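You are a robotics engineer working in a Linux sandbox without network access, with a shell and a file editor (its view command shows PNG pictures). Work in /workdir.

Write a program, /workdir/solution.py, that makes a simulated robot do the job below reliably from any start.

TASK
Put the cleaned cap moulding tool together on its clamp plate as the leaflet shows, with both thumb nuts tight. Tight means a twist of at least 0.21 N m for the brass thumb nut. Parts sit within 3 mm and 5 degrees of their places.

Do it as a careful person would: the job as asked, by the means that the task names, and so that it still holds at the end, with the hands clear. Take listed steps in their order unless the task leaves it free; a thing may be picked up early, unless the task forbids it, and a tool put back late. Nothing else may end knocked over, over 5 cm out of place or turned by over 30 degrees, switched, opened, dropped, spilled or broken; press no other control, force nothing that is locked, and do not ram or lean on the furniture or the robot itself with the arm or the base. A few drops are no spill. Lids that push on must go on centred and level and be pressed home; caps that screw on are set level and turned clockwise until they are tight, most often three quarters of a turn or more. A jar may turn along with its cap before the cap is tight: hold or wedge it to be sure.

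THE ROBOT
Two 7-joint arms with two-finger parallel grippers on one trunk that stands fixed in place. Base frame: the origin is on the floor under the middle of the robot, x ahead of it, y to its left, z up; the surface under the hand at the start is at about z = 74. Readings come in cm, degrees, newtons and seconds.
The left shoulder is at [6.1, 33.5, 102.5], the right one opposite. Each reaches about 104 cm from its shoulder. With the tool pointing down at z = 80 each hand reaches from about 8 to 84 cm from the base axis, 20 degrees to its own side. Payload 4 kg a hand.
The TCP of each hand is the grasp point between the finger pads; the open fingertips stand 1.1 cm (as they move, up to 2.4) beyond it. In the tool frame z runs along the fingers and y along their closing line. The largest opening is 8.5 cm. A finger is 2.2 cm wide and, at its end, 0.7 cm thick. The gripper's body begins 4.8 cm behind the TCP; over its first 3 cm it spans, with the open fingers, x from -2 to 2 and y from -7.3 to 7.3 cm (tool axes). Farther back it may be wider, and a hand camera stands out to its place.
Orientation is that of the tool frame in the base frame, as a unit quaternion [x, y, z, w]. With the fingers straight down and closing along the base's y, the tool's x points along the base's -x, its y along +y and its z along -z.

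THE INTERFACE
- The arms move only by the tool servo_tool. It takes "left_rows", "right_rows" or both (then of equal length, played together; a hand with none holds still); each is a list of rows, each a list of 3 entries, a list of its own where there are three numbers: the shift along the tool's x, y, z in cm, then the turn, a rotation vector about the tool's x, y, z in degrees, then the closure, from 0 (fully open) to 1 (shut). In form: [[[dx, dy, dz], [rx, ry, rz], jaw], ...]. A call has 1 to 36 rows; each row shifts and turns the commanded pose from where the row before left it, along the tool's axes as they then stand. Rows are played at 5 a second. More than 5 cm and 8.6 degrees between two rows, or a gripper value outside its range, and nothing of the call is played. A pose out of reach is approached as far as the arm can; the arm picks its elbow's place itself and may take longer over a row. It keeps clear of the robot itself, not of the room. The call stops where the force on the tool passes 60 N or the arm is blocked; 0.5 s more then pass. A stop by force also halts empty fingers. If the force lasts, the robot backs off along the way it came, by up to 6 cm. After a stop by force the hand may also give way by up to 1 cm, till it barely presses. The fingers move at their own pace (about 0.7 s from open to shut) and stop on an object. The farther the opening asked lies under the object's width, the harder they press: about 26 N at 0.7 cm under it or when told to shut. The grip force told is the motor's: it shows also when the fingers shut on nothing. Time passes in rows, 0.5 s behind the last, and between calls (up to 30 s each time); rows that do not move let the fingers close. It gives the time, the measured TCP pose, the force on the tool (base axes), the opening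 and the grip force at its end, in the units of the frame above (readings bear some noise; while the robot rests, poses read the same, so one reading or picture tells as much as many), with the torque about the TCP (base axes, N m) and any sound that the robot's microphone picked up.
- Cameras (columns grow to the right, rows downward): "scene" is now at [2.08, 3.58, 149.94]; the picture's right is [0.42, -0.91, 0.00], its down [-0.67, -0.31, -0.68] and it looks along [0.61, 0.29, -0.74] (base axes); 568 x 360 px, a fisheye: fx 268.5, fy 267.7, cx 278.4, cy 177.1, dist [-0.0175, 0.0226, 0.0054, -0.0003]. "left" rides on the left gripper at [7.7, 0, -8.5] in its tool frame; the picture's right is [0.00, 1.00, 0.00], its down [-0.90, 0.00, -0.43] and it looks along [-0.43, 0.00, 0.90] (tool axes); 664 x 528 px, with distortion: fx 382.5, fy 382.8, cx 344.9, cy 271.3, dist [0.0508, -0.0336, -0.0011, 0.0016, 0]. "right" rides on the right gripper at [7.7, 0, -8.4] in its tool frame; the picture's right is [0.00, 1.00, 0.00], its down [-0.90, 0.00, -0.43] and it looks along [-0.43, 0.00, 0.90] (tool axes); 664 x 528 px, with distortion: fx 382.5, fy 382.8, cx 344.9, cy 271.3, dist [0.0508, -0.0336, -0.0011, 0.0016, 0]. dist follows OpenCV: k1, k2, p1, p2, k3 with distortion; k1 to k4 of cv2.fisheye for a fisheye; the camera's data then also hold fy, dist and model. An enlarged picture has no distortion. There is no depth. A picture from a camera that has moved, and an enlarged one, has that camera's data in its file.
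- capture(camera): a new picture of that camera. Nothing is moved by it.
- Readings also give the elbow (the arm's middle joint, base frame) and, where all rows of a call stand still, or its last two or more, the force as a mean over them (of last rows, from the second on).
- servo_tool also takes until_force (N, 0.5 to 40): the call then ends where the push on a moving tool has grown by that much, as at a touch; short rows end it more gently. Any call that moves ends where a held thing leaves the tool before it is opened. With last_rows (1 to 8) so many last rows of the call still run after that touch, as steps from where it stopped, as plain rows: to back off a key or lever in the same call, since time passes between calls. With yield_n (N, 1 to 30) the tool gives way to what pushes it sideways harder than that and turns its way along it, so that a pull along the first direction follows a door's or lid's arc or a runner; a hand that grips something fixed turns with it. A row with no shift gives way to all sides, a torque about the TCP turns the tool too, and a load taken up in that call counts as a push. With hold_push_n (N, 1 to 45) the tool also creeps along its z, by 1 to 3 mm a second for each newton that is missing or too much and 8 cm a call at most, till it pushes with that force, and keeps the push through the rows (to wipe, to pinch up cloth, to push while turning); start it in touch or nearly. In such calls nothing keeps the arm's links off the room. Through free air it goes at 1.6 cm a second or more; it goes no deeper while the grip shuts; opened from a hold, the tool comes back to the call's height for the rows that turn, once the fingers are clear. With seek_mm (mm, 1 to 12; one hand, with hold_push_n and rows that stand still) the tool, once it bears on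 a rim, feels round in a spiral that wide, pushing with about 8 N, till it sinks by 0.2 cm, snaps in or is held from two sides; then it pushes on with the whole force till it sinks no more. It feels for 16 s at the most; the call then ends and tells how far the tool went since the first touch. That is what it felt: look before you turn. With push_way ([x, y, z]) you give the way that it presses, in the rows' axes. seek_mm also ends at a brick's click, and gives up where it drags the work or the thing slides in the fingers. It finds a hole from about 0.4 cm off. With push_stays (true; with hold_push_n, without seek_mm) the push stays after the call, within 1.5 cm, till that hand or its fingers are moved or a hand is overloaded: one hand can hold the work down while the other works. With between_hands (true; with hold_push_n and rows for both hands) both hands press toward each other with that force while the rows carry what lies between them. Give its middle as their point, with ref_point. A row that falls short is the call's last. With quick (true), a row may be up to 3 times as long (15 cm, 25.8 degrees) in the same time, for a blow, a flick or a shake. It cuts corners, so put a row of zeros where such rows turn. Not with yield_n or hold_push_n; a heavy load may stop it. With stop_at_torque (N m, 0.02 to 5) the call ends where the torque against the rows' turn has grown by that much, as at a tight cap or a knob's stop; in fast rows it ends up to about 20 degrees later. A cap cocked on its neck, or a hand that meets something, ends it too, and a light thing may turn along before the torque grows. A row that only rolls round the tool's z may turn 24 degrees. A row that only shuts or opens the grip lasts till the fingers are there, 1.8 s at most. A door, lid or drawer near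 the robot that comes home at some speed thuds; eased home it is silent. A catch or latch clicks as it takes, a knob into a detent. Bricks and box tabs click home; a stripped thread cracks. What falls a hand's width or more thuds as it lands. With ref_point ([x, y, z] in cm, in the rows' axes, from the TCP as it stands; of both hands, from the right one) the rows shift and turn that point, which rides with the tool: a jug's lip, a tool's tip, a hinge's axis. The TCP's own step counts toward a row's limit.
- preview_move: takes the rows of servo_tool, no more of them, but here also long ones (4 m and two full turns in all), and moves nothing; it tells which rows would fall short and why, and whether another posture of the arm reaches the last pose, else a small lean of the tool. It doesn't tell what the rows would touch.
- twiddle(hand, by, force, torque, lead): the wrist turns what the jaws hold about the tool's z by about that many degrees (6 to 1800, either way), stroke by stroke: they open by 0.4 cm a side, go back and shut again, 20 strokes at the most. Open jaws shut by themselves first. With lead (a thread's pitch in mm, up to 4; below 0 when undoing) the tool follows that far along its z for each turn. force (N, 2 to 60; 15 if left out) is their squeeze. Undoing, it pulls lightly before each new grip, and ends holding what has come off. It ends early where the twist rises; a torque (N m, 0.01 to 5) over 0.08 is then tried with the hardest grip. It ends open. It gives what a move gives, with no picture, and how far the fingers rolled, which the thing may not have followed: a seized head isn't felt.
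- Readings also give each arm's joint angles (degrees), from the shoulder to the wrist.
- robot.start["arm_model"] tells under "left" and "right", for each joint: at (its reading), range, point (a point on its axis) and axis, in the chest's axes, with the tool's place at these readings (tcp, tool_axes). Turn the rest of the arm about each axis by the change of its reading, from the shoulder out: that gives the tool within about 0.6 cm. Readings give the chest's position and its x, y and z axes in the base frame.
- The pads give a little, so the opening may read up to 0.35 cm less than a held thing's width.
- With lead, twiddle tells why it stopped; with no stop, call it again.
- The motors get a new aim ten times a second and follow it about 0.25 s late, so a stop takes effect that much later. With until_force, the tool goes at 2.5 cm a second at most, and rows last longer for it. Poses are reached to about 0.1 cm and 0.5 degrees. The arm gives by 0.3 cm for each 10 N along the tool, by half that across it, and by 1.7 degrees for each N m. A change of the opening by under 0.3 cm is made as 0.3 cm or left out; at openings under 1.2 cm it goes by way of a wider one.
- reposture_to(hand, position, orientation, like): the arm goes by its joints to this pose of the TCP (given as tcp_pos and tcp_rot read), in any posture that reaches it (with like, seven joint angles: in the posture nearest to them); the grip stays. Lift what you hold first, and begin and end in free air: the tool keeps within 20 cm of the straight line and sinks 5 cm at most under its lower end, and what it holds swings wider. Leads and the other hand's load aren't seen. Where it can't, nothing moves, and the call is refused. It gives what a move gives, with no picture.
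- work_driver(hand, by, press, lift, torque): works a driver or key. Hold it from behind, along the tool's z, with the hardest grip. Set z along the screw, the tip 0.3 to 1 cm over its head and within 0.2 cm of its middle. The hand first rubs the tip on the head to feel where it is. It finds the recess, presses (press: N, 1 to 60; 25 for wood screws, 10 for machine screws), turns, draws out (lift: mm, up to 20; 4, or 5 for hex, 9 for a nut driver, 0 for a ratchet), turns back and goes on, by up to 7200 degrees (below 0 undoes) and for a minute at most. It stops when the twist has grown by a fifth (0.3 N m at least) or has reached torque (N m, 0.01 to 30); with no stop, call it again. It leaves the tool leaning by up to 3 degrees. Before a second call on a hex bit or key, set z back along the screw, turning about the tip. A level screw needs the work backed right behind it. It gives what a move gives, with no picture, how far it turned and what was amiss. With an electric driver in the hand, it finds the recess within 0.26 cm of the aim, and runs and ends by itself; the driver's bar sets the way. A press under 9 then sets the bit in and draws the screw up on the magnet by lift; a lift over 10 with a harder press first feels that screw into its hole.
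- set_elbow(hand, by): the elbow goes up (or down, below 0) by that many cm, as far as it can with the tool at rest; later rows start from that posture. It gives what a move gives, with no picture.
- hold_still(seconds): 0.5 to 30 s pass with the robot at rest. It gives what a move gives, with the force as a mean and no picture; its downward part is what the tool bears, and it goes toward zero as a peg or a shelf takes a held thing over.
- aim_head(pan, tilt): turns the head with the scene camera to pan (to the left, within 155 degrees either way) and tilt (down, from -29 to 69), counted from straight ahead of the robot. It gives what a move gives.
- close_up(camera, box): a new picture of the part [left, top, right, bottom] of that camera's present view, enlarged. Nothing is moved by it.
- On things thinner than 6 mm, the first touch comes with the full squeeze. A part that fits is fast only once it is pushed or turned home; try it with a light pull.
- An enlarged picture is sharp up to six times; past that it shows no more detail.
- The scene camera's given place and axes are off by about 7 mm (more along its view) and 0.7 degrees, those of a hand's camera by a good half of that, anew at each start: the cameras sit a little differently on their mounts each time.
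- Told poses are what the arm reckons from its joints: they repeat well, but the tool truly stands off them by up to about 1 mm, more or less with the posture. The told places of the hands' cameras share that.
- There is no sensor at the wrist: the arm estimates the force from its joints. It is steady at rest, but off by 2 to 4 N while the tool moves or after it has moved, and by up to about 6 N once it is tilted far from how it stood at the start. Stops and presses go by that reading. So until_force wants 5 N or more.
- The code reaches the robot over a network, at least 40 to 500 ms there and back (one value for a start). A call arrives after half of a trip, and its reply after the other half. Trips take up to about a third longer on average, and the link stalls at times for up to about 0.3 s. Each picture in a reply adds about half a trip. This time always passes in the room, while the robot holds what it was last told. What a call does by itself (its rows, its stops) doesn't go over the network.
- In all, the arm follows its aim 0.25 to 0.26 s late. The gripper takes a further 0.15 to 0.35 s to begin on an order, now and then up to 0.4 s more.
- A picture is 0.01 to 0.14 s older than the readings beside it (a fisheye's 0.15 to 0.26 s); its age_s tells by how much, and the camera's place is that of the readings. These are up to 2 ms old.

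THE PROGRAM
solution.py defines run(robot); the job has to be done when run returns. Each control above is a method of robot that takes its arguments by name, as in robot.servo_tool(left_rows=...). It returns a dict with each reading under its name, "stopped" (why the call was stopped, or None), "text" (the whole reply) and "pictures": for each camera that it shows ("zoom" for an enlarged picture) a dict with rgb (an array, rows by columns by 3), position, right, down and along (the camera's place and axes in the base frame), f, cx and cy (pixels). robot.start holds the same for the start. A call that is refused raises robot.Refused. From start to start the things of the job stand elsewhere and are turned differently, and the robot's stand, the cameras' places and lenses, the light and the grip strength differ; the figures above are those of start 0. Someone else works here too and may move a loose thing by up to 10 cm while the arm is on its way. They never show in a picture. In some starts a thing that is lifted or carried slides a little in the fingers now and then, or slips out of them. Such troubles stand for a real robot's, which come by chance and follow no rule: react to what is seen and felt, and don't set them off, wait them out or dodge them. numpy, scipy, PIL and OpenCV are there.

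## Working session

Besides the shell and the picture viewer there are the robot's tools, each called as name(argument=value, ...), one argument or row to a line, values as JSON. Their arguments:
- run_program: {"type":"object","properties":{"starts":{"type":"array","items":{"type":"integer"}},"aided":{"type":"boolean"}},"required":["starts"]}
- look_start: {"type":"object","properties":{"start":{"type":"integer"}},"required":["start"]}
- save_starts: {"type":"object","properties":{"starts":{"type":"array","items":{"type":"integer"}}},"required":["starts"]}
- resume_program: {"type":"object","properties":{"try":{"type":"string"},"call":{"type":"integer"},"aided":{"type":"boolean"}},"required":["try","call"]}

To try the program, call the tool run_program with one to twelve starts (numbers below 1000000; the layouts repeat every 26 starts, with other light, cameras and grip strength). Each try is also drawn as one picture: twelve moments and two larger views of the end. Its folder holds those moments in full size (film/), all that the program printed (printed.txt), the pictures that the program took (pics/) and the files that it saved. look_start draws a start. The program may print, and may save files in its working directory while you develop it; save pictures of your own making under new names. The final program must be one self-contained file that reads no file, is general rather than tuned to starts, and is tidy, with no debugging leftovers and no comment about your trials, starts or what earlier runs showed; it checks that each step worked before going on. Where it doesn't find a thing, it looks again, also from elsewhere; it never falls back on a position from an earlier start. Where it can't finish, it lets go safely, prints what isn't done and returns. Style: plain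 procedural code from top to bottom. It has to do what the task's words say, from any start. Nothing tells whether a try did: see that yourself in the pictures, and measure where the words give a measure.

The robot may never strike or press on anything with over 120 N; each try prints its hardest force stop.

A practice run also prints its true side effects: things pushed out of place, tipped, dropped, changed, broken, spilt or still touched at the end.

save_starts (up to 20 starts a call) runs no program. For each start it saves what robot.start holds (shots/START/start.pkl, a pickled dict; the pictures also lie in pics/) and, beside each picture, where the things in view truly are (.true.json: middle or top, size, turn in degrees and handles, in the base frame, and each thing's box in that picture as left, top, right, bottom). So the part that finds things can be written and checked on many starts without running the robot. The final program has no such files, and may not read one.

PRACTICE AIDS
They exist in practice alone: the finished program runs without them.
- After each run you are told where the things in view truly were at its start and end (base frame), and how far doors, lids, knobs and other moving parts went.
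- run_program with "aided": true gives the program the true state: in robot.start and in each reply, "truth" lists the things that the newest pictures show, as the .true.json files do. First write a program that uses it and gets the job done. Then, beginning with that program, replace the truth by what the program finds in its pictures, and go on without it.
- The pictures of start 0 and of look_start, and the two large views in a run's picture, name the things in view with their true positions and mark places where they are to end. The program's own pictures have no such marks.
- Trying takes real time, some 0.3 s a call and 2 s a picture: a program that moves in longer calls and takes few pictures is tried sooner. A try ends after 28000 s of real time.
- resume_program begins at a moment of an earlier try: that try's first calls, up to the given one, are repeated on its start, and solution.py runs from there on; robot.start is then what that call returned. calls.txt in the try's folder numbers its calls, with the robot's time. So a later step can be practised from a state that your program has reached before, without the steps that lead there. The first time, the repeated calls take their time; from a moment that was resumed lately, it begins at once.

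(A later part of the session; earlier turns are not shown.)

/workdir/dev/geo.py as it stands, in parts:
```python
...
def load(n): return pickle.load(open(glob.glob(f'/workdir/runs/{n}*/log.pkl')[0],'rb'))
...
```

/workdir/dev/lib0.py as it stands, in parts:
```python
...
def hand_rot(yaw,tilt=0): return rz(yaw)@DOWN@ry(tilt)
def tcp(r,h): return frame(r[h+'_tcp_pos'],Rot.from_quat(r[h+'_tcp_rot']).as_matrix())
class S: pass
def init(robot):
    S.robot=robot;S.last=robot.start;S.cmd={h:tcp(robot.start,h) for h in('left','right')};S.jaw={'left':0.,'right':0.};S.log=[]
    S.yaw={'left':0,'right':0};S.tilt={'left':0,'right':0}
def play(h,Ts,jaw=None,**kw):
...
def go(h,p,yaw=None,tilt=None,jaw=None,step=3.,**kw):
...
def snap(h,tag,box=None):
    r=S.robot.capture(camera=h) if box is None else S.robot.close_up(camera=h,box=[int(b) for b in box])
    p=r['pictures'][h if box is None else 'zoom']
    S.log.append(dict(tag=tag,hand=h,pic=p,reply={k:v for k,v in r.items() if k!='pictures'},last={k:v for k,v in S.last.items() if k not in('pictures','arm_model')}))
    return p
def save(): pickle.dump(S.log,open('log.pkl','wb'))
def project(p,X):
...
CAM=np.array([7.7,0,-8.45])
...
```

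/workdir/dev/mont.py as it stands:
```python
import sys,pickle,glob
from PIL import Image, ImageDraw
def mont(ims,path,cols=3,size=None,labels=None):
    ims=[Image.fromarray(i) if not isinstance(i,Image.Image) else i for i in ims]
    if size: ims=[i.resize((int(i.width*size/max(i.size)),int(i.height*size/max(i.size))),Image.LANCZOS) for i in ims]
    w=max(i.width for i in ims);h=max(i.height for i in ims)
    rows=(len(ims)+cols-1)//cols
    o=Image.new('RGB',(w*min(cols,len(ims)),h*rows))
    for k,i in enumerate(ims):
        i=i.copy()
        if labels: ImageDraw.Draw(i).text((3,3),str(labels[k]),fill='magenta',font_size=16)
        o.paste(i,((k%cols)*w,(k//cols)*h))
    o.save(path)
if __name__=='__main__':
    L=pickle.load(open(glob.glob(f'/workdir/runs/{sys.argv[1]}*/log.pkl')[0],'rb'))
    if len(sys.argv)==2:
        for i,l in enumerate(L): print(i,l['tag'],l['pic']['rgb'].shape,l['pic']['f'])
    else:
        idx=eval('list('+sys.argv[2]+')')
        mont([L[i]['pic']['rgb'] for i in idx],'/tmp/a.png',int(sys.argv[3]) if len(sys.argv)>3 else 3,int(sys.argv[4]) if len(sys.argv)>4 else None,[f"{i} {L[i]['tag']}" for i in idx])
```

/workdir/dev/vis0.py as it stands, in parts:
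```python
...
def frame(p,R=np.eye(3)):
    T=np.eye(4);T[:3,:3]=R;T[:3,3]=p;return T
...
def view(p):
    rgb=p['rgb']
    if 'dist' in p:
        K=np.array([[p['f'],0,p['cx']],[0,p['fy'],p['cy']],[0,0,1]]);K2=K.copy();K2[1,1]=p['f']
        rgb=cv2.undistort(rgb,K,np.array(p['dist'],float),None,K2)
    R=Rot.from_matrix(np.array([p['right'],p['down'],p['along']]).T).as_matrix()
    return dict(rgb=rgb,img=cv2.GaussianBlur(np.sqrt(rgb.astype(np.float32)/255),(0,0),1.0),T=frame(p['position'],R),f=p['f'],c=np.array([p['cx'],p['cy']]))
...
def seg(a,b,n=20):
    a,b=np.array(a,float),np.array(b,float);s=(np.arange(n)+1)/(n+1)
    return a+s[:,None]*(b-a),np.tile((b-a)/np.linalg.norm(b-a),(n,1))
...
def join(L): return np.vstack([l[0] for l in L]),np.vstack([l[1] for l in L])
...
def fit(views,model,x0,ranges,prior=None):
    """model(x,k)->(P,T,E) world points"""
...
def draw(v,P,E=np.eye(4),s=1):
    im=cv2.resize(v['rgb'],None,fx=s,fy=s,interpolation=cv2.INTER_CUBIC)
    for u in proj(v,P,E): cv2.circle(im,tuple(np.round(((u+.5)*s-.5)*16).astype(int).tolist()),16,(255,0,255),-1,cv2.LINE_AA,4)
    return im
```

View /tmp/a.png

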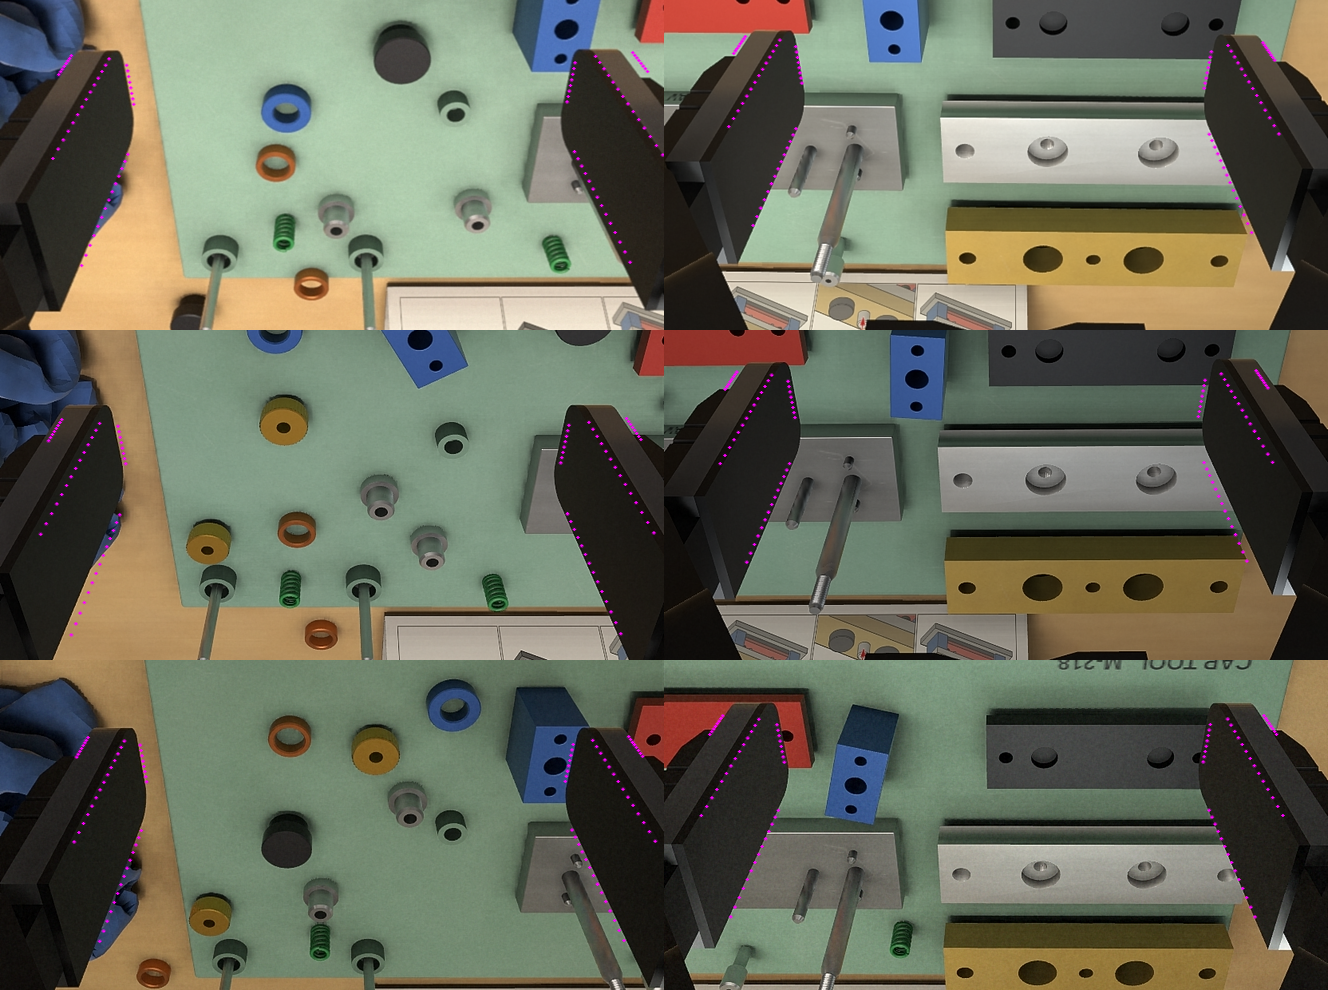

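```bash
cd /workdir/dev; cat > fing2.py <<'EOF'
from vis0 import *
from mont import mont
import pickle
np.set_printoptions(suppress=True,precision=3,linewidth=170)
C=pickle.load(open('cal1.pkl','rb'))
def tcp(r,h): return frame(r[h+'_tcp_pos'],Rot.from_quat(r[h+'_tcp_rot']).as_matrix())
def pad(g,tip,w,th,r,x0=0,sl=0):
    L=[]
    for s in(-1,1):
        a=np.radians(np.linspace(10,80,7))
        L+=[seg((-w,s*g,tip-r),(-w,s*(g+sl),tip-3.2),14),seg((w,s*(g+th),tip-r),(w,s*(g+th),tip-1.1),4),seg((w-r,s*g,tip),(-w+r,s*g,tip),6)]
        L.append((np.c_[-w+r-r*np.cos(a),s*g+0*a,tip-r+r*np.sin(a)],np.c_[np.sin(a),0*a,np.cos(a)]))
        b=np.radians(47);L.append(seg((w-r+r*np.cos(b),s*g,tip-r+r*np.sin(b)),(w-r+r*np.cos(b),s*(g+th),tip-r+r*np.sin(b)),8))
    P,T=join(L);return P+[x0,0,0],T
VV=[];G=[]
for s in(0,1,4,5,6,12):
    L=pickle.load(open(f'/workdir/runs/006_start{s}/log.pkl','rb'))
    for l in L:
        if l['tag']!='fopenz':continue
        h=l['hand'];v=view(l['pic']);v['T']=np.linalg.inv(tcp(l['last'],h))@v['T']@C[s,h];VV.append(v);G.append(l['last'][h+'_finger_gap']/2)
n=3*len(VV);d0=np.array([0,1.1,1.1,.7,.6,0,0])
def model(x,k):
    d=x[n:];P,T=pad(4.26+d[0],*d[1:]);return P+x[3*k:3*k+3],T,np.eye(4)
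x=np.r_[np.zeros(n),d0]
x,f=fit(VV,model,x,(20,14,8),prior=lambda x:np.r_[x[:n]*1,(x[n:]-d0)*1e3])
x,f=fit(VV,model,x,(8,5,4,3),prior=lambda x:np.r_[x[:n].reshape(-1,3).mean(0)*300,(x[n:]-d0)*[1e3,1,1,1,1,1,1]])
print(x[:n].reshape(-1,3).T,x[n:],np.median(abs(f)))
mont([draw(v,model(x,k)[0])[150:480] for k,v in enumerate(VV)][:4],'/tmp/a.png',2)
EOF
OMP_NUM_THREADS=1 python3 fing2.py
```

```text
[[-0.151 -0.042  0.016  0.318  0.035 -0.058  0.007  0.03  -0.054 -0.014 -0.049 -0.019]
 [-0.067  0.036 -0.089  0.1   -0.004 -0.013 -0.184  0.087 -0.092  0.076  0.002  0.059]
 [ 0.326  0.285  0.341 -3.448  0.208  0.469  0.224  0.342  0.361  0.34   0.212  0.338]] [0.002 0.801 1.099 0.65  0.51  0.058 0.002] 0.1841401026298008
```

View /tmp/a.png

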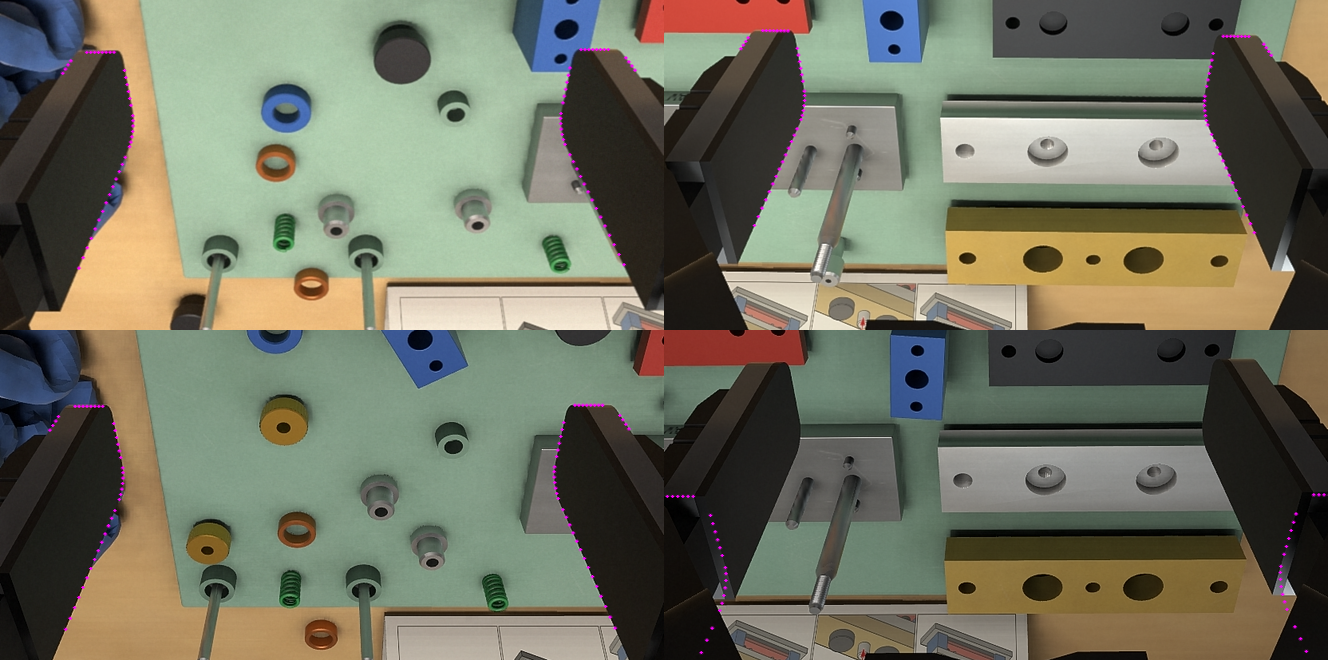

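```bash
cd /workdir/dev
cat > e4.py <<'EOF'

def run(robot):
    init(robot)
    for h,s in(('right',-1),('left',1)):
        R=hand_rot(90*s,15)
        for x,ys in((52,(46,30,14,-2)),(68,(-2,14,30,46))):
            for y in ys:
                go(h,np.array([x,s*y,105.])-R@CAM,90*s,15,step=4.5)
                snap(h,'survey');S.log[-1]['pic']={k:v for k,v in S.log[-1]['pic'].items()}
        go(h,[45,s*45,103],step=4.5)
        if h=='right': pass
    save()
EOF
sed -e "s/    print(h,'go'.*/    S.trace.append((h,p,r[h+'_joint angles'],r[h+'_elbow'],(M[:3,3]-p).round(2)))/" -e "s/^class S: pass/class S: trace=[]/" -e "s/def save(): pickle.dump(S.log,open('log.pkl','wb'))/def save(): pickle.dump(S.log,open('log.pkl','wb'));pickle.dump(S.trace,open('trace.pkl','wb'))/" lib0.py > lib1.py
python3 - <<'EOF'
import re
s=open('/workdir/dev/e4.py').read()
s=s.replace("    init(robot)\n","    init(robot)\n    go('left',[45,45,105],45,0,step=4.5)\n")
open('/workdir/dev/e4.py','w').write(s)
EOF
cat lib1.py e4.py > ../solution.py; df -h /workdir | tail -1
```

```text
/dev/vda        252G  1.8G   80G   3% /
```

run_program(
  starts=[0],
  aided=true,
)

```text
start 0: the program ran to its end; ended at 51 s after 35 calls; force stops 0; side effects: none; picture: runs/007_start0/film.png
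truly, at the start (base frame, cm): ejector plate middle [53.7, 28.5, 76.5], turned -90.0 degrees; retainer plate middle [52.2, 3.0, 76.4], turned -90.0 degrees; core plate middle [63.2, 28.5, 76.8], turned -90.0 degrees; cavity plate middle [73.0, 28.5, 77.0], turned -90.0 degrees; riser block middle [52.2, 15.8, 77.2], turned -90.0 degrees; ejector pin middle [74.0, -19.9, 78.4], turned -90.0 degrees; return spring middle [73.5, -6.0, 76.3], turned -150.0 degrees; core insert middle [69.3, -12.4, 76.2], turned -26.0 degrees; stripper ring middle [65.2, -26.2, 75.6], turned -91.0 degrees; cavity insert middle [55.7, -18.2, 76.2], turned 0.0 degrees; riser block middle [52.2, -9.8, 77.2], turned -90.0 degrees; ejector pin middle [74.0, -30.7, 78.4], turned -90.0 degrees; return spring middle [71.2, -25.8, 76.3], turned 161.0 degrees; core insert middle [69.8, -22.1, 76.2], turned 2.0 degrees; stripper ring middle [77.6, -24.0, 75.6], turned 26.0 degrees; cavity insert middle [82.4, -33.7, 75.0], turned -33.0 degrees
truly, at the end (base frame, cm): ejector plate middle [53.7, 28.5, 76.5], turned -90.0 degrees; retainer plate middle [52.2, 3.0, 76.4], turned -90.0 degrees; core plate middle [63.2, 28.5, 76.8], turned -90.0 degrees; cavity plate middle [73.0, 28.5, 77.0], turned -90.0 degrees; riser block middle [52.2, 15.8, 77.2], turned -90.0 degrees; core insert middle [69.3, -12.4, 76.2], turned -26.0 degrees; stripper ring middle [65.2, -26.2, 75.6], turned -91.0 degrees; cavity insert middle [55.7, -18.2, 76.2], turned 0.0 degrees; riser block middle [52.2, -9.8, 77.2], turned -90.0 degrees; ejector pin middle [74.0, -30.7, 78.4], turned -90.0 degrees; return spring middle [71.2, -25.8, 76.3], turned 161.0 degrees; core insert middle [69.8, -22.1, 76.2], turned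 2.0 degrees; cavity insert middle [82.4, -33.7, 75.0], turned -33.0 degrees; locating ring middle [60.4, -25.3, 75.7], turned -90.0 degrees; brass thumb nut middle [50.2, -16.6, 75.9], turned -114.0 degrees; brass thumb nut middle [44.6, -31.3, 74.8], turned 135.0 degrees
```

```bash
cd /workdir/dev; python3 mont.py 007 "range(16)" 4 480; python3 -c "
import pickle,numpy as np
for t in pickle.load(open('../runs/007_start0/trace.pkl','rb')): print(t[0][0],t[1].round(0),t[2],t[3],t[4])
L=pickle.load(open('../runs/007_start0/log.pkl','rb'));print({k:v for k,v in L[3]['pic'].items() if k!='rgb'});print(L[3]['reply'].keys(),L[3]['reply']['right_tcp_rot'] if 'right_tcp_rot' in L[3]['reply'] else '')
"
```

```text
l [ 45.  45. 105.] [-23.1, 14.3, -7.3, 89.3, 1.7, 76.4, 150.7] [15.29, 37.5, 143.3] [-0.03  0.04  0.  ]
r [ 52. -51.  95.] [-47.8, 38.9, -32.5, 77.3, 5.9, 74.0, 108.2] [23.1, -52.82, 135.39] [-0.05 -0.03  0.02]
r [ 52. -35.  95.] [-34.7, 32.1, -34.7, 90.1, 3.1, 63.8, 92.4] [23.71, -46.09, 138.28] [-0.08  0.05 -0.02]
r [ 52. -19.  95.] [-15.5, 31.2, -34.8, 91.7, 3.3, 58.1, 73.4] [26.49, -39.3, 138.7] [-0.07  0.01 -0.03]
r [52. -3. 95.] [6.4, 36.2, -32.0, 82.3, 6.6, 57.9, 54.9] [30.49, -30.91, 136.71] [-0.07 -0.05 -0.08]
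r [68. -3. 95.] [11.3, 57.1, -28.0, 38.7, 10.0, 80.8, 62.9] [40.61, -26.7, 125.61] [-0.04  0.   -0.11]
r [ 68. -19.  95.] [-6.1, 51.2, -29.8, 51.9, 8.4, 77.4, 75.4] [38.3, -37.11, 129.08] [-0.04 -0.06  0.  ]
r [ 68. -35.  95.] [-20.4, 52.2, -30.0, 49.9, 8.4, 82.2, 89.7] [36.8, -45.1, 128.5] [-0.06 -0.03 -0.08]
r [ 68. -51.  95.] [-29.5, 60.4, -28.3, 30.8, 9.9, 95.6, 104.4] [37.41, -51.51, 123.5] [-0.1  -0.04 -0.02]
r [ 45. -45. 103.] [-53.5, 23.5, -38.5, 87.4, 0.1, 78.1, 106.8] [15.2, -46.6, 141.21] [-0.07  0.02  0.  ]
l [52. 51. 95.] [-29.8, 35.0, 0.1, 77.9, -13.5, 75.3, 124.4] [26.69, 45.4, 137.0] [ 0.05 -0.02  0.02]
l [52. 35. 95.] [-14.0, 27.8, -2.0, 90.8, -15.1, 65.5, 109.3] [24.91, 38.21, 139.71] [ 0.   -0.07 -0.04]
l [52. 19. 95.] [3.1, 27.1, -5.7, 92.3, -14.3, 59.5, 89.3] [25.09, 32.49, 139.99] [ 0.01 -0.01 -0.07]
l [52.  3. 95.] [21.9, 32.5, -5.4, 82.8, -12.5, 58.7, 70.0] [27.09, 25.09, 138.0] [-0.04 -0.03 -0.09]
l [68.  3. 95.] [17.9, 55.0, -4.3, 38.8, -10.8, 81.2, 71.3] [38.98, 22.9, 126.61] [ 0.02 -0.01 -0.13]
l [68. 19. 95.] [3.5, 48.5, -4.2, 52.1, -12.2, 78.2, 86.4] [37.5, 31.59, 130.39] [ 0.05 -0.   -0.03]
l [68. 35. 95.] [-11.4, 49.6, -5.1, 49.9, -11.2, 83.0, 99.9] [37.28, 39.91, 129.8] [ 0.05 -0.05  0.02]
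l [68. 51. 95.] [-23.7, 58.8, -2.9, 30.5, -11.5, 96.5, 111.6] [38.68, 47.98, 124.31] [ 0.   -0.04  0.03]
l [ 45.  45. 103.] [-31.6, 19.5, -6.1, 87.9, -11.7, 79.6, 118.8] [17.61, 40.79, 142.2] [ 0.04 -0.08 -0.01]
{'position': array([ 52.  ,   1.97, 104.94]), 'right': array([ 1.    , -0.0012,  0.0011]), 'down': array([-0.0014, -0.9833,  0.1821]), 'along': array([ 8.000e-04, -1.821e-01, -9.833e-01]), 'f': 382.5, 'cx': 344.9, 'cy': 271.3, 'fy': 382.8, 'dist': array([ 0.0508, -0.0336, -0.0011,  0.0016,  0.    ]), 'model': 'radial', 'age_s': 0.028}
dict_keys(['stopped', 'text', 'taken', 'truth']) 
```

View /tmp/a.png

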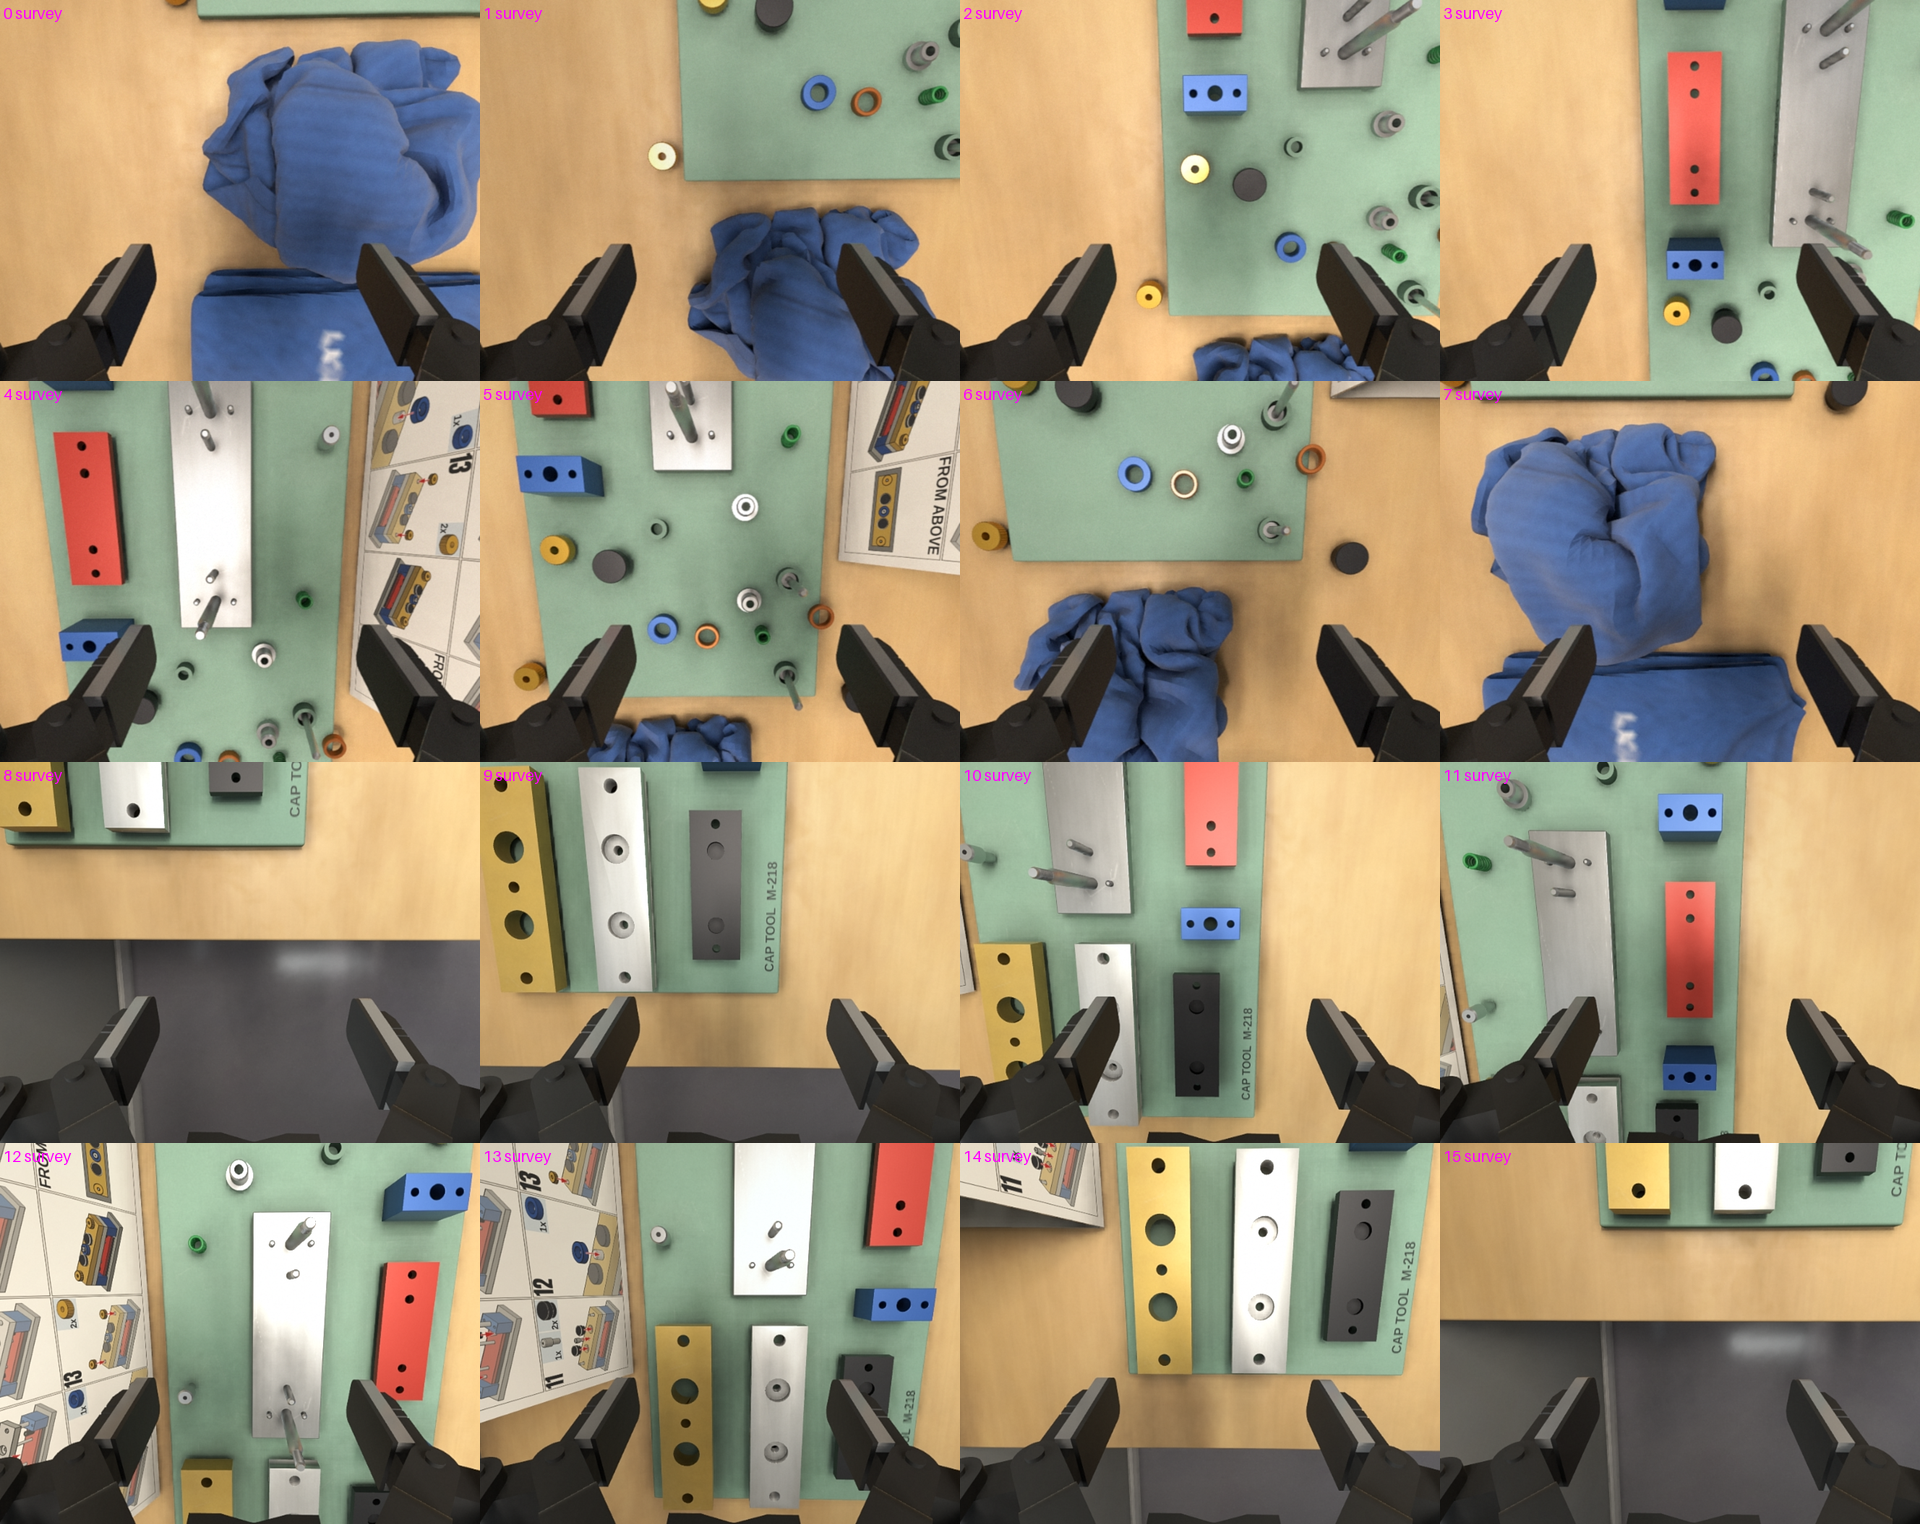

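```bash
cd /workdir/dev; python3 - <<'EOF'
s=open('e4.py').read()
s=s.replace("((52,(46,30,14,-2)),(68,(-2,14,30,46)))","((54,(44,29,14,-1)),(70,(-1,14,29,44)))")
s=s.replace("    save()\n","    save()\n    robot.aim_head(pan=0,tilt=-29);robot.capture(camera='scene')\n")
open('e4.py','w').write(s)
EOF
cat lib1.py e4.py > ../solution.py
```

```text
(no output)
```

run_program(
  starts=[1,2,3,4,5,6,12,15],
  aided=true,
)

```text
start 1: the program ran to its end; ended at 50 s after 37 calls; force stops 0; side effects: none; picture: runs/008_start1/film.png
truly, at the start (base frame, cm): ejector plate middle [53.7, 28.5, 76.5], turned -90.0 degrees; retainer plate middle [52.2, 3.0, 76.4], turned -90.0 degrees; core plate middle [63.2, 28.5, 76.8], turned -90.0 degrees; cavity plate middle [73.0, 28.5, 77.0], turned -90.0 degrees; riser block middle [54.1, 17.3, 77.2], turned 85.0 degrees; ejector pin middle [74.0, -19.9, 78.4], turned -90.0 degrees; return spring middle [74.4, -10.2, 76.3], turned 71.0 degrees; core insert middle [69.9, -15.3, 76.2], turned 145.0 degrees; stripper ring middle [68.6, -24.7, 75.6], turned 115.0 degrees; cavity insert middle [50.7, -8.2, 76.2], turned -19.0 degrees; riser block middle [50.7, -17.6, 77.2], turned 120.0 degrees; ejector pin middle [74.0, -30.7, 78.4], turned -90.0 degrees; return spring middle [74.0, -25.3, 76.3], turned -90.0 degrees; core insert middle [65.1, -19.0, 76.2], turned 11.0 degrees; stripper ring middle [82.0, -23.1, 74.4], turned -131.0 degrees; cavity insert middle [44.4, -37.1, 75.0], turned 40.0 degrees
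truly, at the end (base frame, cm): ejector plate middle [53.7, 28.5, 76.5], turned -90.0 degrees; core plate middle [63.2, 28.5, 76.8], turned -90.0 degrees; cavity plate middle [73.0, 28.5, 77.0], turned -90.0 degrees; stripper ring middle [68.6, -24.7, 75.6], turned 115.0 degrees; ejector pin middle [74.0, -30.7, 78.4], turned -90.0 degrees; return spring middle [74.0, -25.3, 76.3], turned -90.0 degrees; cavity insert middle [44.4, -37.1, 75.0], turned 40.0 degrees; locating ring middle [51.9, -25.5, 75.7], turned -29.0 degrees; brass thumb nut middle [58.6, -25.2, 75.9], turned 5.0 degrees; brass thumb nut middle [69.4, -30.9, 75.9], turned -162.0 degrees; blue t-shirt middle [59.3, -47.1, 78.6], its own corners (two of the hem, then the upper outer ends) [[63.6, -37.3, 74.2], [61.7, -40.5, 74.1], [55.3, -37.4, 77.1], [56.7, -37.5, 74.4]], the middle of its top edge [57.2, -53.0, 81.9], 12% lying open; folded blue t-shirt middle [63.1, -74.9, 76.9], turned -89.0 degrees; folded blue t-shirt middle [64.8, -74.4, 74.9], turned -91.0 degrees

start 2: the program ran to its end; ended at 53 s after 37 calls; force stops 0; side effects: none; picture: runs/008_start2/film.png
truly, at the start (base frame, cm): ejector plate middle [53.7, 28.5, 76.5], turned -90.0 degrees; retainer plate middle [52.2, 3.0, 76.4], turned -90.0 degrees; core plate middle [63.2, 28.5, 76.8], turned -90.0 degrees; cavity plate middle [73.0, 28.5, 77.0], turned -90.0 degrees; riser block middle [55.7, 15.9, 77.2], turned -5.0 degrees; ejector pin middle [74.0, -19.9, 78.4], turned -90.0 degrees; return spring middle [74.4, -10.5, 76.3], turned 167.0 degrees; core insert middle [60.5, -11.7, 76.2], turned 6.0 degrees; stripper ring middle [70.1, -25.2, 75.6], turned 126.0 degrees; cavity insert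 middle [60.4, -19.9, 76.2], turned -90.0 degrees; riser block middle [54.9, -14.0, 77.2], turned 27.0 degrees; ejector pin middle [74.0, -30.7, 78.4], turned -90.0 degrees; return spring middle [74.0, -25.3, 76.3], turned -90.0 degrees; core insert middle [67.2, -19.9, 76.2], turned -90.0 degrees; stripper ring middle [43.3, -37.8, 74.4], turned 13.0 degrees; cavity insert middle [83.1, -23.5, 75.0], turned -166.0 degrees
truly, at the end (base frame, cm): ejector plate middle [53.7, 28.5, 76.5], turned -90.0 degrees; core plate middle [63.2, 28.5, 76.8], turned -90.0 degrees; cavity plate middle [73.0, 28.5, 77.0], turned -90.0 degrees; stripper ring middle [70.1, -25.2, 75.6], turned 126.0 degrees; ejector pin middle [74.0, -30.7, 78.4], turned -90.0 degrees; return spring middle [74.0, -25.3, 76.3], turned -90.0 degrees; stripper ring middle [43.3, -37.8, 74.4], turned 13.0 degrees; locating ring middle [60.4, -25.3, 75.7], turned -90.0 degrees; brass thumb nut middle [50.6, -22.7, 75.9], turned 42.0 degrees; brass thumb nut middle [73.2, -39.1, 74.8], turned -142.0 degrees; blue t-shirt middle [59.3, -47.1, 78.6], its own corners (two of the hem, then the upper outer ends) [[63.6, -37.3, 74.2], [61.8, -40.5, 74.1], [55.4, -37.4, 77.1], [56.8, -37.5, 74.4]], the middle of its top edge [57.2, -52.9, 81.9], 12% lying open; folded blue t-shirt middle [63.1, -74.9, 76.9], turned -89.0 degrees; folded blue t-shirt middle [64.8, -74.4, 74.9], turned -91.0 degrees

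start 3: the program ran to its end; ended at 44 s after 37 calls; force stops 0; side effects: none; picture: runs/008_start3/film.png
truly, at the start (base frame, cm): ejector plate middle [53.7, 28.5, 76.5], turned -90.0 degrees; retainer plate middle [52.2, 3.0, 76.4], turned -90.0 degrees; core plate middle [63.2, 28.5, 76.8], turned -90.0 degrees; cavity plate middle [73.0, 28.5, 77.0], turned -90.0 degrees; riser block middle [56.1, 14.6, 77.2], turned 178.0 degrees; ejector pin middle [74.0, -19.9, 78.4], turned -90.0 degrees; return spring middle [66.4, -15.6, 76.3], turned 149.0 degrees; core insert middle [75.3, 8.2, 76.2], turned -14.0 degrees; stripper ring middle [67.2, -25.3, 75.6], turned -90.0 degrees; cavity insert middle [60.4, -19.9, 76.2], turned -90.0 degrees; riser block middle [53.4, -8.7, 77.2], turned 8.0 degrees; ejector pin middle [74.0, -30.7, 78.4], turned -90.0 degrees; return spring middle [72.0, -25.1, 76.3], turned -14.0 degrees; core insert middle [68.9, -20.5, 76.2], turned -106.0 degrees; stripper ring middle [78.3, -24.6, 75.2], turned 24.0 degrees; cavity insert middle [69.2, -30.3, 76.2], turned -96.0 degrees
truly, at the end (base frame, cm): ejector plate middle [53.7, 28.5, 76.5], turned -90.0 degrees; core plate middle [63.2, 28.5, 76.8], turned -90.0 degrees; cavity plate middle [73.0, 28.5, 77.0], turned -90.0 degrees; stripper ring middle [67.2, -25.3, 75.6], turned -90.0 degrees; cavity insert middle [60.4, -19.9, 76.2], turned -90.0 degrees; ejector pin middle [74.0, -30.7, 78.4], turned -90.0 degrees; return spring middle [72.0, -25.1, 76.3], turned -14.0 degrees; core insert middle [68.9, -20.5, 76.2], turned -106.0 degrees; cavity insert middle [69.2, -30.3, 76.2], turned -96.0 degrees; locating ring middle [60.4,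 -25.3, 75.7], turned -90.0 degrees; brass thumb nut middle [53.4, -21.8, 75.9], turned -113.0 degrees; brass thumb nut middle [45.8, -33.9, 75.3], turned -103.0 degrees; blue t-shirt middle [59.3, -47.1, 78.6], its own corners (two of the hem, then the upper outer ends) [[63.6, -37.3, 74.2], [61.8, -40.5, 74.1], [55.4, -37.4, 77.1], [56.8, -37.5, 74.4]], the middle of its top edge [57.2, -52.9, 81.9], 12% lying open; folded blue t-shirt middle [63.1, -74.9, 76.9], turned -89.0 degrees; folded blue t-shirt middle [64.8, -74.4, 74.9], turned -91.0 degrees

start 4: the program ran to its end; ended at 40 s after 37 calls; force stops 0; side effects: none; picture: runs/008_start4/film.png
truly, at the start (base frame, cm): ejector plate middle [58.7, 28.5, 76.5], turned -90.0 degrees; retainer plate middle [57.2, 3.0, 76.4], turned -90.0 degrees; core plate middle [68.2, 28.5, 76.8], turned -90.0 degrees; cavity plate middle [78.0, 28.5, 77.0], turned -90.0 degrees; riser block middle [59.0, 13.6, 77.2], turned 76.0 degrees; ejector pin middle [79.0, -19.9, 78.4], turned -90.0 degrees; return spring middle [76.7, 14.6, 76.3], turned -148.0 degrees; core insert middle [63.1, -17.6, 76.2], turned 130.0 degrees; stripper ring middle [57.8, -25.3, 75.6], turned 138.0 degrees; cavity insert middle [66.0, -25.7, 76.2], turned 3.0 degrees; riser block middle [57.2, -9.8, 77.2], turned -90.0 degrees; ejector pin middle [79.0, -30.7, 78.4], turned -90.0 degrees; return spring middle [76.6, -23.6, 76.3], turned -30.0 degrees; core insert middle [72.2, -23.5, 76.2], turned -142.0 degrees; stripper ring middle [83.1, -37.5, 74.4], turned -122.0 degrees; cavity insert middle [49.8, -32.4, 75.0], turned 93.0 degrees
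truly, at the end (base frame, cm): ejector plate middle [58.7, 28.5, 76.5], turned -90.0 degrees; core plate middle [68.2, 28.5, 76.8], turned -90.0 degrees; cavity plate middle [78.0, 28.5, 77.0], turned -90.0 degrees; stripper ring middle [57.8, -25.3, 75.6], turned 138.0 degrees; cavity insert middle [66.0, -25.7, 76.2], turned 3.0 degrees; core insert middle [72.2, -23.5, 76.2], turned -142.0 degrees; cavity insert middle [49.8, -32.4, 75.0], turned 93.0 degrees; brass thumb nut middle [73.9, -31.7, 75.9], turned -90.0 degrees; blue t-shirt middle [64.3, -47.1, 78.6], its own corners (two of the hem, then the upper outer ends) [[68.6, -37.3, 74.2], [66.8, -40.5, 74.1], [60.4, -37.4, 77.1], [61.8, -37.5, 74.4]], the middle of its top edge [62.2, -52.9, 81.9], 12% lying open

start 5: the program ran to its end; ended at 43 s after 37 calls; force stops 0; side effects: none; picture: runs/008_start5/film.png
truly, at the start (base frame, cm): ejector plate middle [53.7, 18.5, 76.5], turned -90.0 degrees; retainer plate middle [52.2, -7.0, 76.4], turned -90.0 degrees; core plate middle [63.2, 18.5, 76.8], turned -90.0 degrees; cavity plate middle [73.0, 18.5, 77.0], turned -90.0 degrees; riser block middle [52.2, 5.8, 77.2], turned -90.0 degrees; ejector pin middle [74.0, -29.9, 78.4], turned -90.0 degrees; return spring middle [74.2, -16.0, 76.3], turned -80.0 degrees; core insert middle [73.6, -6.1, 76.2], turned 129.0 degrees; stripper ring middle [65.6, -32.0, 75.6], turned 134.0 degrees; cavity insert middle [60.4, -29.9, 76.2], turned -90.0 degrees; riser block middle [55.8, -19.0, 77.2], turned -111.0 degrees; ejector pin middle [74.0, -40.7, 78.4], turned -90.0 degrees; return spring middle [71.1, -35.8, 76.3], turned -95.0 degrees; core insert middle [50.6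, -29.6, 76.2], turned 175.0 degrees; stripper ring middle [43.7, -42.3, 74.4], turned -10.0 degrees; cavity insert middle [73.7, -49.9, 75.0], turned 161.0 degrees
truly, at the end (base frame, cm): ejector pin middle [74.0, -29.9, 78.4], turned -90.0 degrees; stripper ring middle [65.6, -32.0, 75.6], turned 134.0 degrees; cavity insert middle [60.4, -29.9, 76.2], turned -90.0 degrees; ejector pin middle [74.0, -40.7, 78.4], turned -90.0 degrees; return spring middle [71.1, -35.8, 76.3], turned -95.0 degrees; core insert middle [50.6, -29.6, 76.2], turned 175.0 degrees; stripper ring middle [43.7, -42.3, 74.4], turned -10.0 degrees; cavity insert middle [73.7, -49.9, 75.0], turned 161.0 degrees; sprue bush middle [63.5, -22.8, 76.8], turned -115.0 degrees; locating ring middle [60.4, -35.3, 75.7], turned -90.0 degrees; brass thumb nut middle [52.8, -34.3, 75.9], turned 168.0 degrees; brass thumb nut middle [51.6, -43.7, 75.9], turned 0.0 degrees; blue t-shirt middle [59.4, -57.1, 78.6], its own corners (two of the hem, then the upper outer ends) [[63.6, -47.3, 74.2], [61.8, -50.5, 74.1], [55.4, -47.4, 77.1], [56.8, -47.5, 74.4]], the middle of its top edge [57.2, -62.9, 81.9], 12% lying open

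start 6: the program ran to its end; ended at 43 s after 37 calls; force stops 0; side effects: none; picture: runs/008_start6/film.png
truly, at the start (base frame, cm): ejector plate middle [53.7, 28.5, 76.5], turned -90.0 degrees; retainer plate middle [52.2, 3.0, 76.4], turned -90.0 degrees; core plate middle [63.2, 28.5, 76.8], turned -90.0 degrees; cavity plate middle [73.0, 28.5, 77.0], turned -90.0 degrees; riser block middle [55.7, 15.5, 77.2], turned 166.0 degrees; ejector pin middle [74.0, -19.9, 78.4], turned -90.0 degrees; return spring middle [71.2, -4.7, 76.3], turned 96.0 degrees; core insert middle [69.8, -12.3, 76.2], turned -128.0 degrees; stripper ring middle [61.3, -25.8, 75.6], turned -38.0 degrees; cavity insert middle [60.4, -19.9, 76.2], turned -90.0 degrees; riser block middle [52.2, -9.8, 77.2], turned -90.0 degrees; ejector pin middle [74.0, -30.7, 78.4], turned -90.0 degrees; return spring middle [74.0, -25.3, 76.3], turned -90.0 degrees; core insert middle [70.1, -20.8, 76.2], turned -171.0 degrees; cavity insert middle [79.2, -30.2, 75.1], turned 113.0 degrees; sprue bush middle [75.5, -10.0, 76.8], turned -31.0 degrees
truly, at the end (base frame, cm): ejector plate middle [53.7, 28.5, 76.5], turned -90.0 degrees; core plate middle [63.2, 28.5, 76.8], turned -90.0 degrees; cavity plate middle [73.0, 28.5, 77.0], turned -90.0 degrees; stripper ring middle [61.3, -25.8, 75.6], turned -38.0 degrees; ejector pin middle [74.0, -30.7, 78.4], turned -90.0 degrees; return spring middle [74.0, -25.3, 76.3], turned -90.0 degrees; core insert middle [70.1, -20.8, 76.2], turned -171.0 degrees; stripper ring middle [67.9, -34.6, 75.2], turned 104.0 degrees; cavity insert middle [79.2, -30.2, 75.1], turned 113.0 degrees; brass thumb nut middle [54.3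, -22.3, 75.9], turned 29.0 degrees; brass thumb nut middle [54.4, -33.6, 75.9], turned -176.0 degrees; blue t-shirt middle [59.3, -47.1, 78.6], its own corners (two of the hem, then the upper outer ends) [[63.6, -37.3, 74.2], [61.7, -40.5, 74.1], [55.3, -37.4, 77.1], [56.7, -37.5, 74.4]], the middle of its top edge [57.2, -53.0, 81.9], 12% lying open; folded blue t-shirt middle [63.1, -74.9, 76.9], turned -89.0 degrees; folded blue t-shirt middle [64.8, -74.4, 74.9], turned -91.0 degrees

start 12: the program ran to its end; ended at 46 s after 37 calls; force stops 0; side effects: none; picture: runs/008_start12/film.png
truly, at the start (base frame, cm): ejector plate middle [53.7, 33.5, 76.5], turned -90.0 degrees; retainer plate middle [52.2, 8.0, 76.4], turned -90.0 degrees; core plate middle [63.2, 33.5, 76.8], turned -90.0 degrees; cavity plate middle [73.0, 33.5, 77.0], turned -90.0 degrees; riser block middle [50.5, 19.7, 77.2], turned -164.0 degrees; ejector pin middle [74.0, -14.9, 78.4], turned -90.0 degrees; return spring middle [73.9, 11.0, 76.3], turned 121.0 degrees; core insert middle [74.4, -4.4, 76.2], turned -15.0 degrees; stripper ring middle [67.9, -14.9, 75.6], turned -60.0 degrees; cavity insert middle [72.8, -21.1, 76.2], turned -30.0 degrees; riser block middle [52.2, -4.8, 77.2], turned -90.0 degrees; ejector pin middle [74.0, -25.7, 78.4], turned -90.0 degrees; return spring middle [66.0, -20.5, 76.3], turned -133.0 degrees; core insert middle [55.0, -10.2, 76.2], turned -158.0 degrees; stripper ring middle [78.3, -26.0, 75.2], turned -158.0 degrees; cavity insert middle [43.6, -24.7, 75.0], turned 94.0 degrees
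truly, at the end (base frame, cm): ejector plate middle [53.7, 33.5, 76.5], turned -90.0 degrees; core plate middle [63.2, 33.5, 76.8], turned -90.0 degrees; cavity plate middle [73.0, 33.5, 77.0], turned -90.0 degrees; ejector pin middle [74.0, -25.7, 78.4], turned -90.0 degrees; cavity insert middle [43.6, -24.7, 75.0], turned 94.0 degrees; brass thumb nut middle [73.4, -31.7, 74.8], turned -143.0 degrees; blue t-shirt middle [59.3, -42.1, 78.6], its own corners (two of the hem, then the upper outer ends) [[63.6, -32.3, 74.2], [61.8, -35.5, 74.1], [55.4, -32.4, 77.1], [56.8, -32.5, 74.4]], the middle of its top edge [57.2, -47.9, 81.9], 12% lying open; folded blue t-shirt middle [63.1, -69.9, 76.9], turned -89.0 degrees; folded blue t-shirt middle [64.8, -69.4, 74.9], turned -91.0 degrees

start 15: the program ran to its end; ended at 42 s after 37 calls; force stops 0; side effects: none; picture: runs/008_start15/film.png
truly, at the start (base frame, cm): ejector plate middle [53.7, 28.5, 76.5], turned -90.0 degrees; retainer plate middle [52.2, 3.0, 76.4], turned -90.0 degrees; core plate middle [63.2, 28.5, 76.8], turned -90.0 degrees; cavity plate middle [73.0, 28.5, 77.0], turned -90.0 degrees; riser block middle [52.2, 15.8, 77.2], turned -90.0 degrees; ejector pin middle [74.0, -19.9, 78.4], turned -90.0 degrees; return spring middle [67.9, -14.2, 76.3], turned 54.0 degrees; core insert middle [75.2, 3.0, 76.2], turned 62.0 degrees; stripper ring middle [68.9, -25.0, 75.6], turned -9.0 degrees; cavity insert middle [52.8, -20.1, 76.2], turned 122.0 degrees; riser block middle [55.1, -11.9, 77.2], turned -95.0 degrees; ejector pin middle [74.0, -30.7, 78.4], turned -90.0 degrees; return spring middle [54.7, -7.3, 76.3], turned 12.0 degrees; core insert middle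 [67.2, -19.9, 76.2], turned -90.0 degrees; stripper ring middle [80.9, -37.5, 74.4], turned -95.0 degrees; cavity insert middle [42.7, -34.8, 75.0], turned -169.0 degrees
truly, at the end (base frame, cm): ejector plate middle [53.7, 28.5, 76.5], turned -90.0 degrees; core plate middle [63.2, 28.5, 76.8], turned -90.0 degrees; cavity plate middle [73.0, 28.5, 77.0], turned -90.0 degrees; stripper ring middle [68.9, -25.0, 75.6], turned -9.0 degrees; ejector pin middle [74.0, -30.7, 78.4], turned -90.0 degrees; stripper ring middle [80.9, -37.5, 74.4], turned -95.0 degrees; cavity insert middle [42.7, -34.8, 75.0], turned -169.0 degrees; brass thumb nut middle [53.5, -25.9, 75.9], turned 142.0 degrees; brass thumb nut middle [69.4, -30.6, 75.9], turned 116.0 degrees; blue t-shirt middle [59.3, -47.1, 78.6], its own corners (two of the hem, then the upper outer ends) [[63.6, -37.3, 74.2], [61.8, -40.5, 74.1], [55.4, -37.4, 77.1], [56.8, -37.5, 74.4]], the middle of its top edge [57.2, -52.9, 81.9], 12% lying open; folded blue t-shirt middle [63.1, -74.9, 76.9], turned -89.0 degrees; folded blue t-shirt middle [64.8, -74.4, 74.9], turned -91.0 degrees
```

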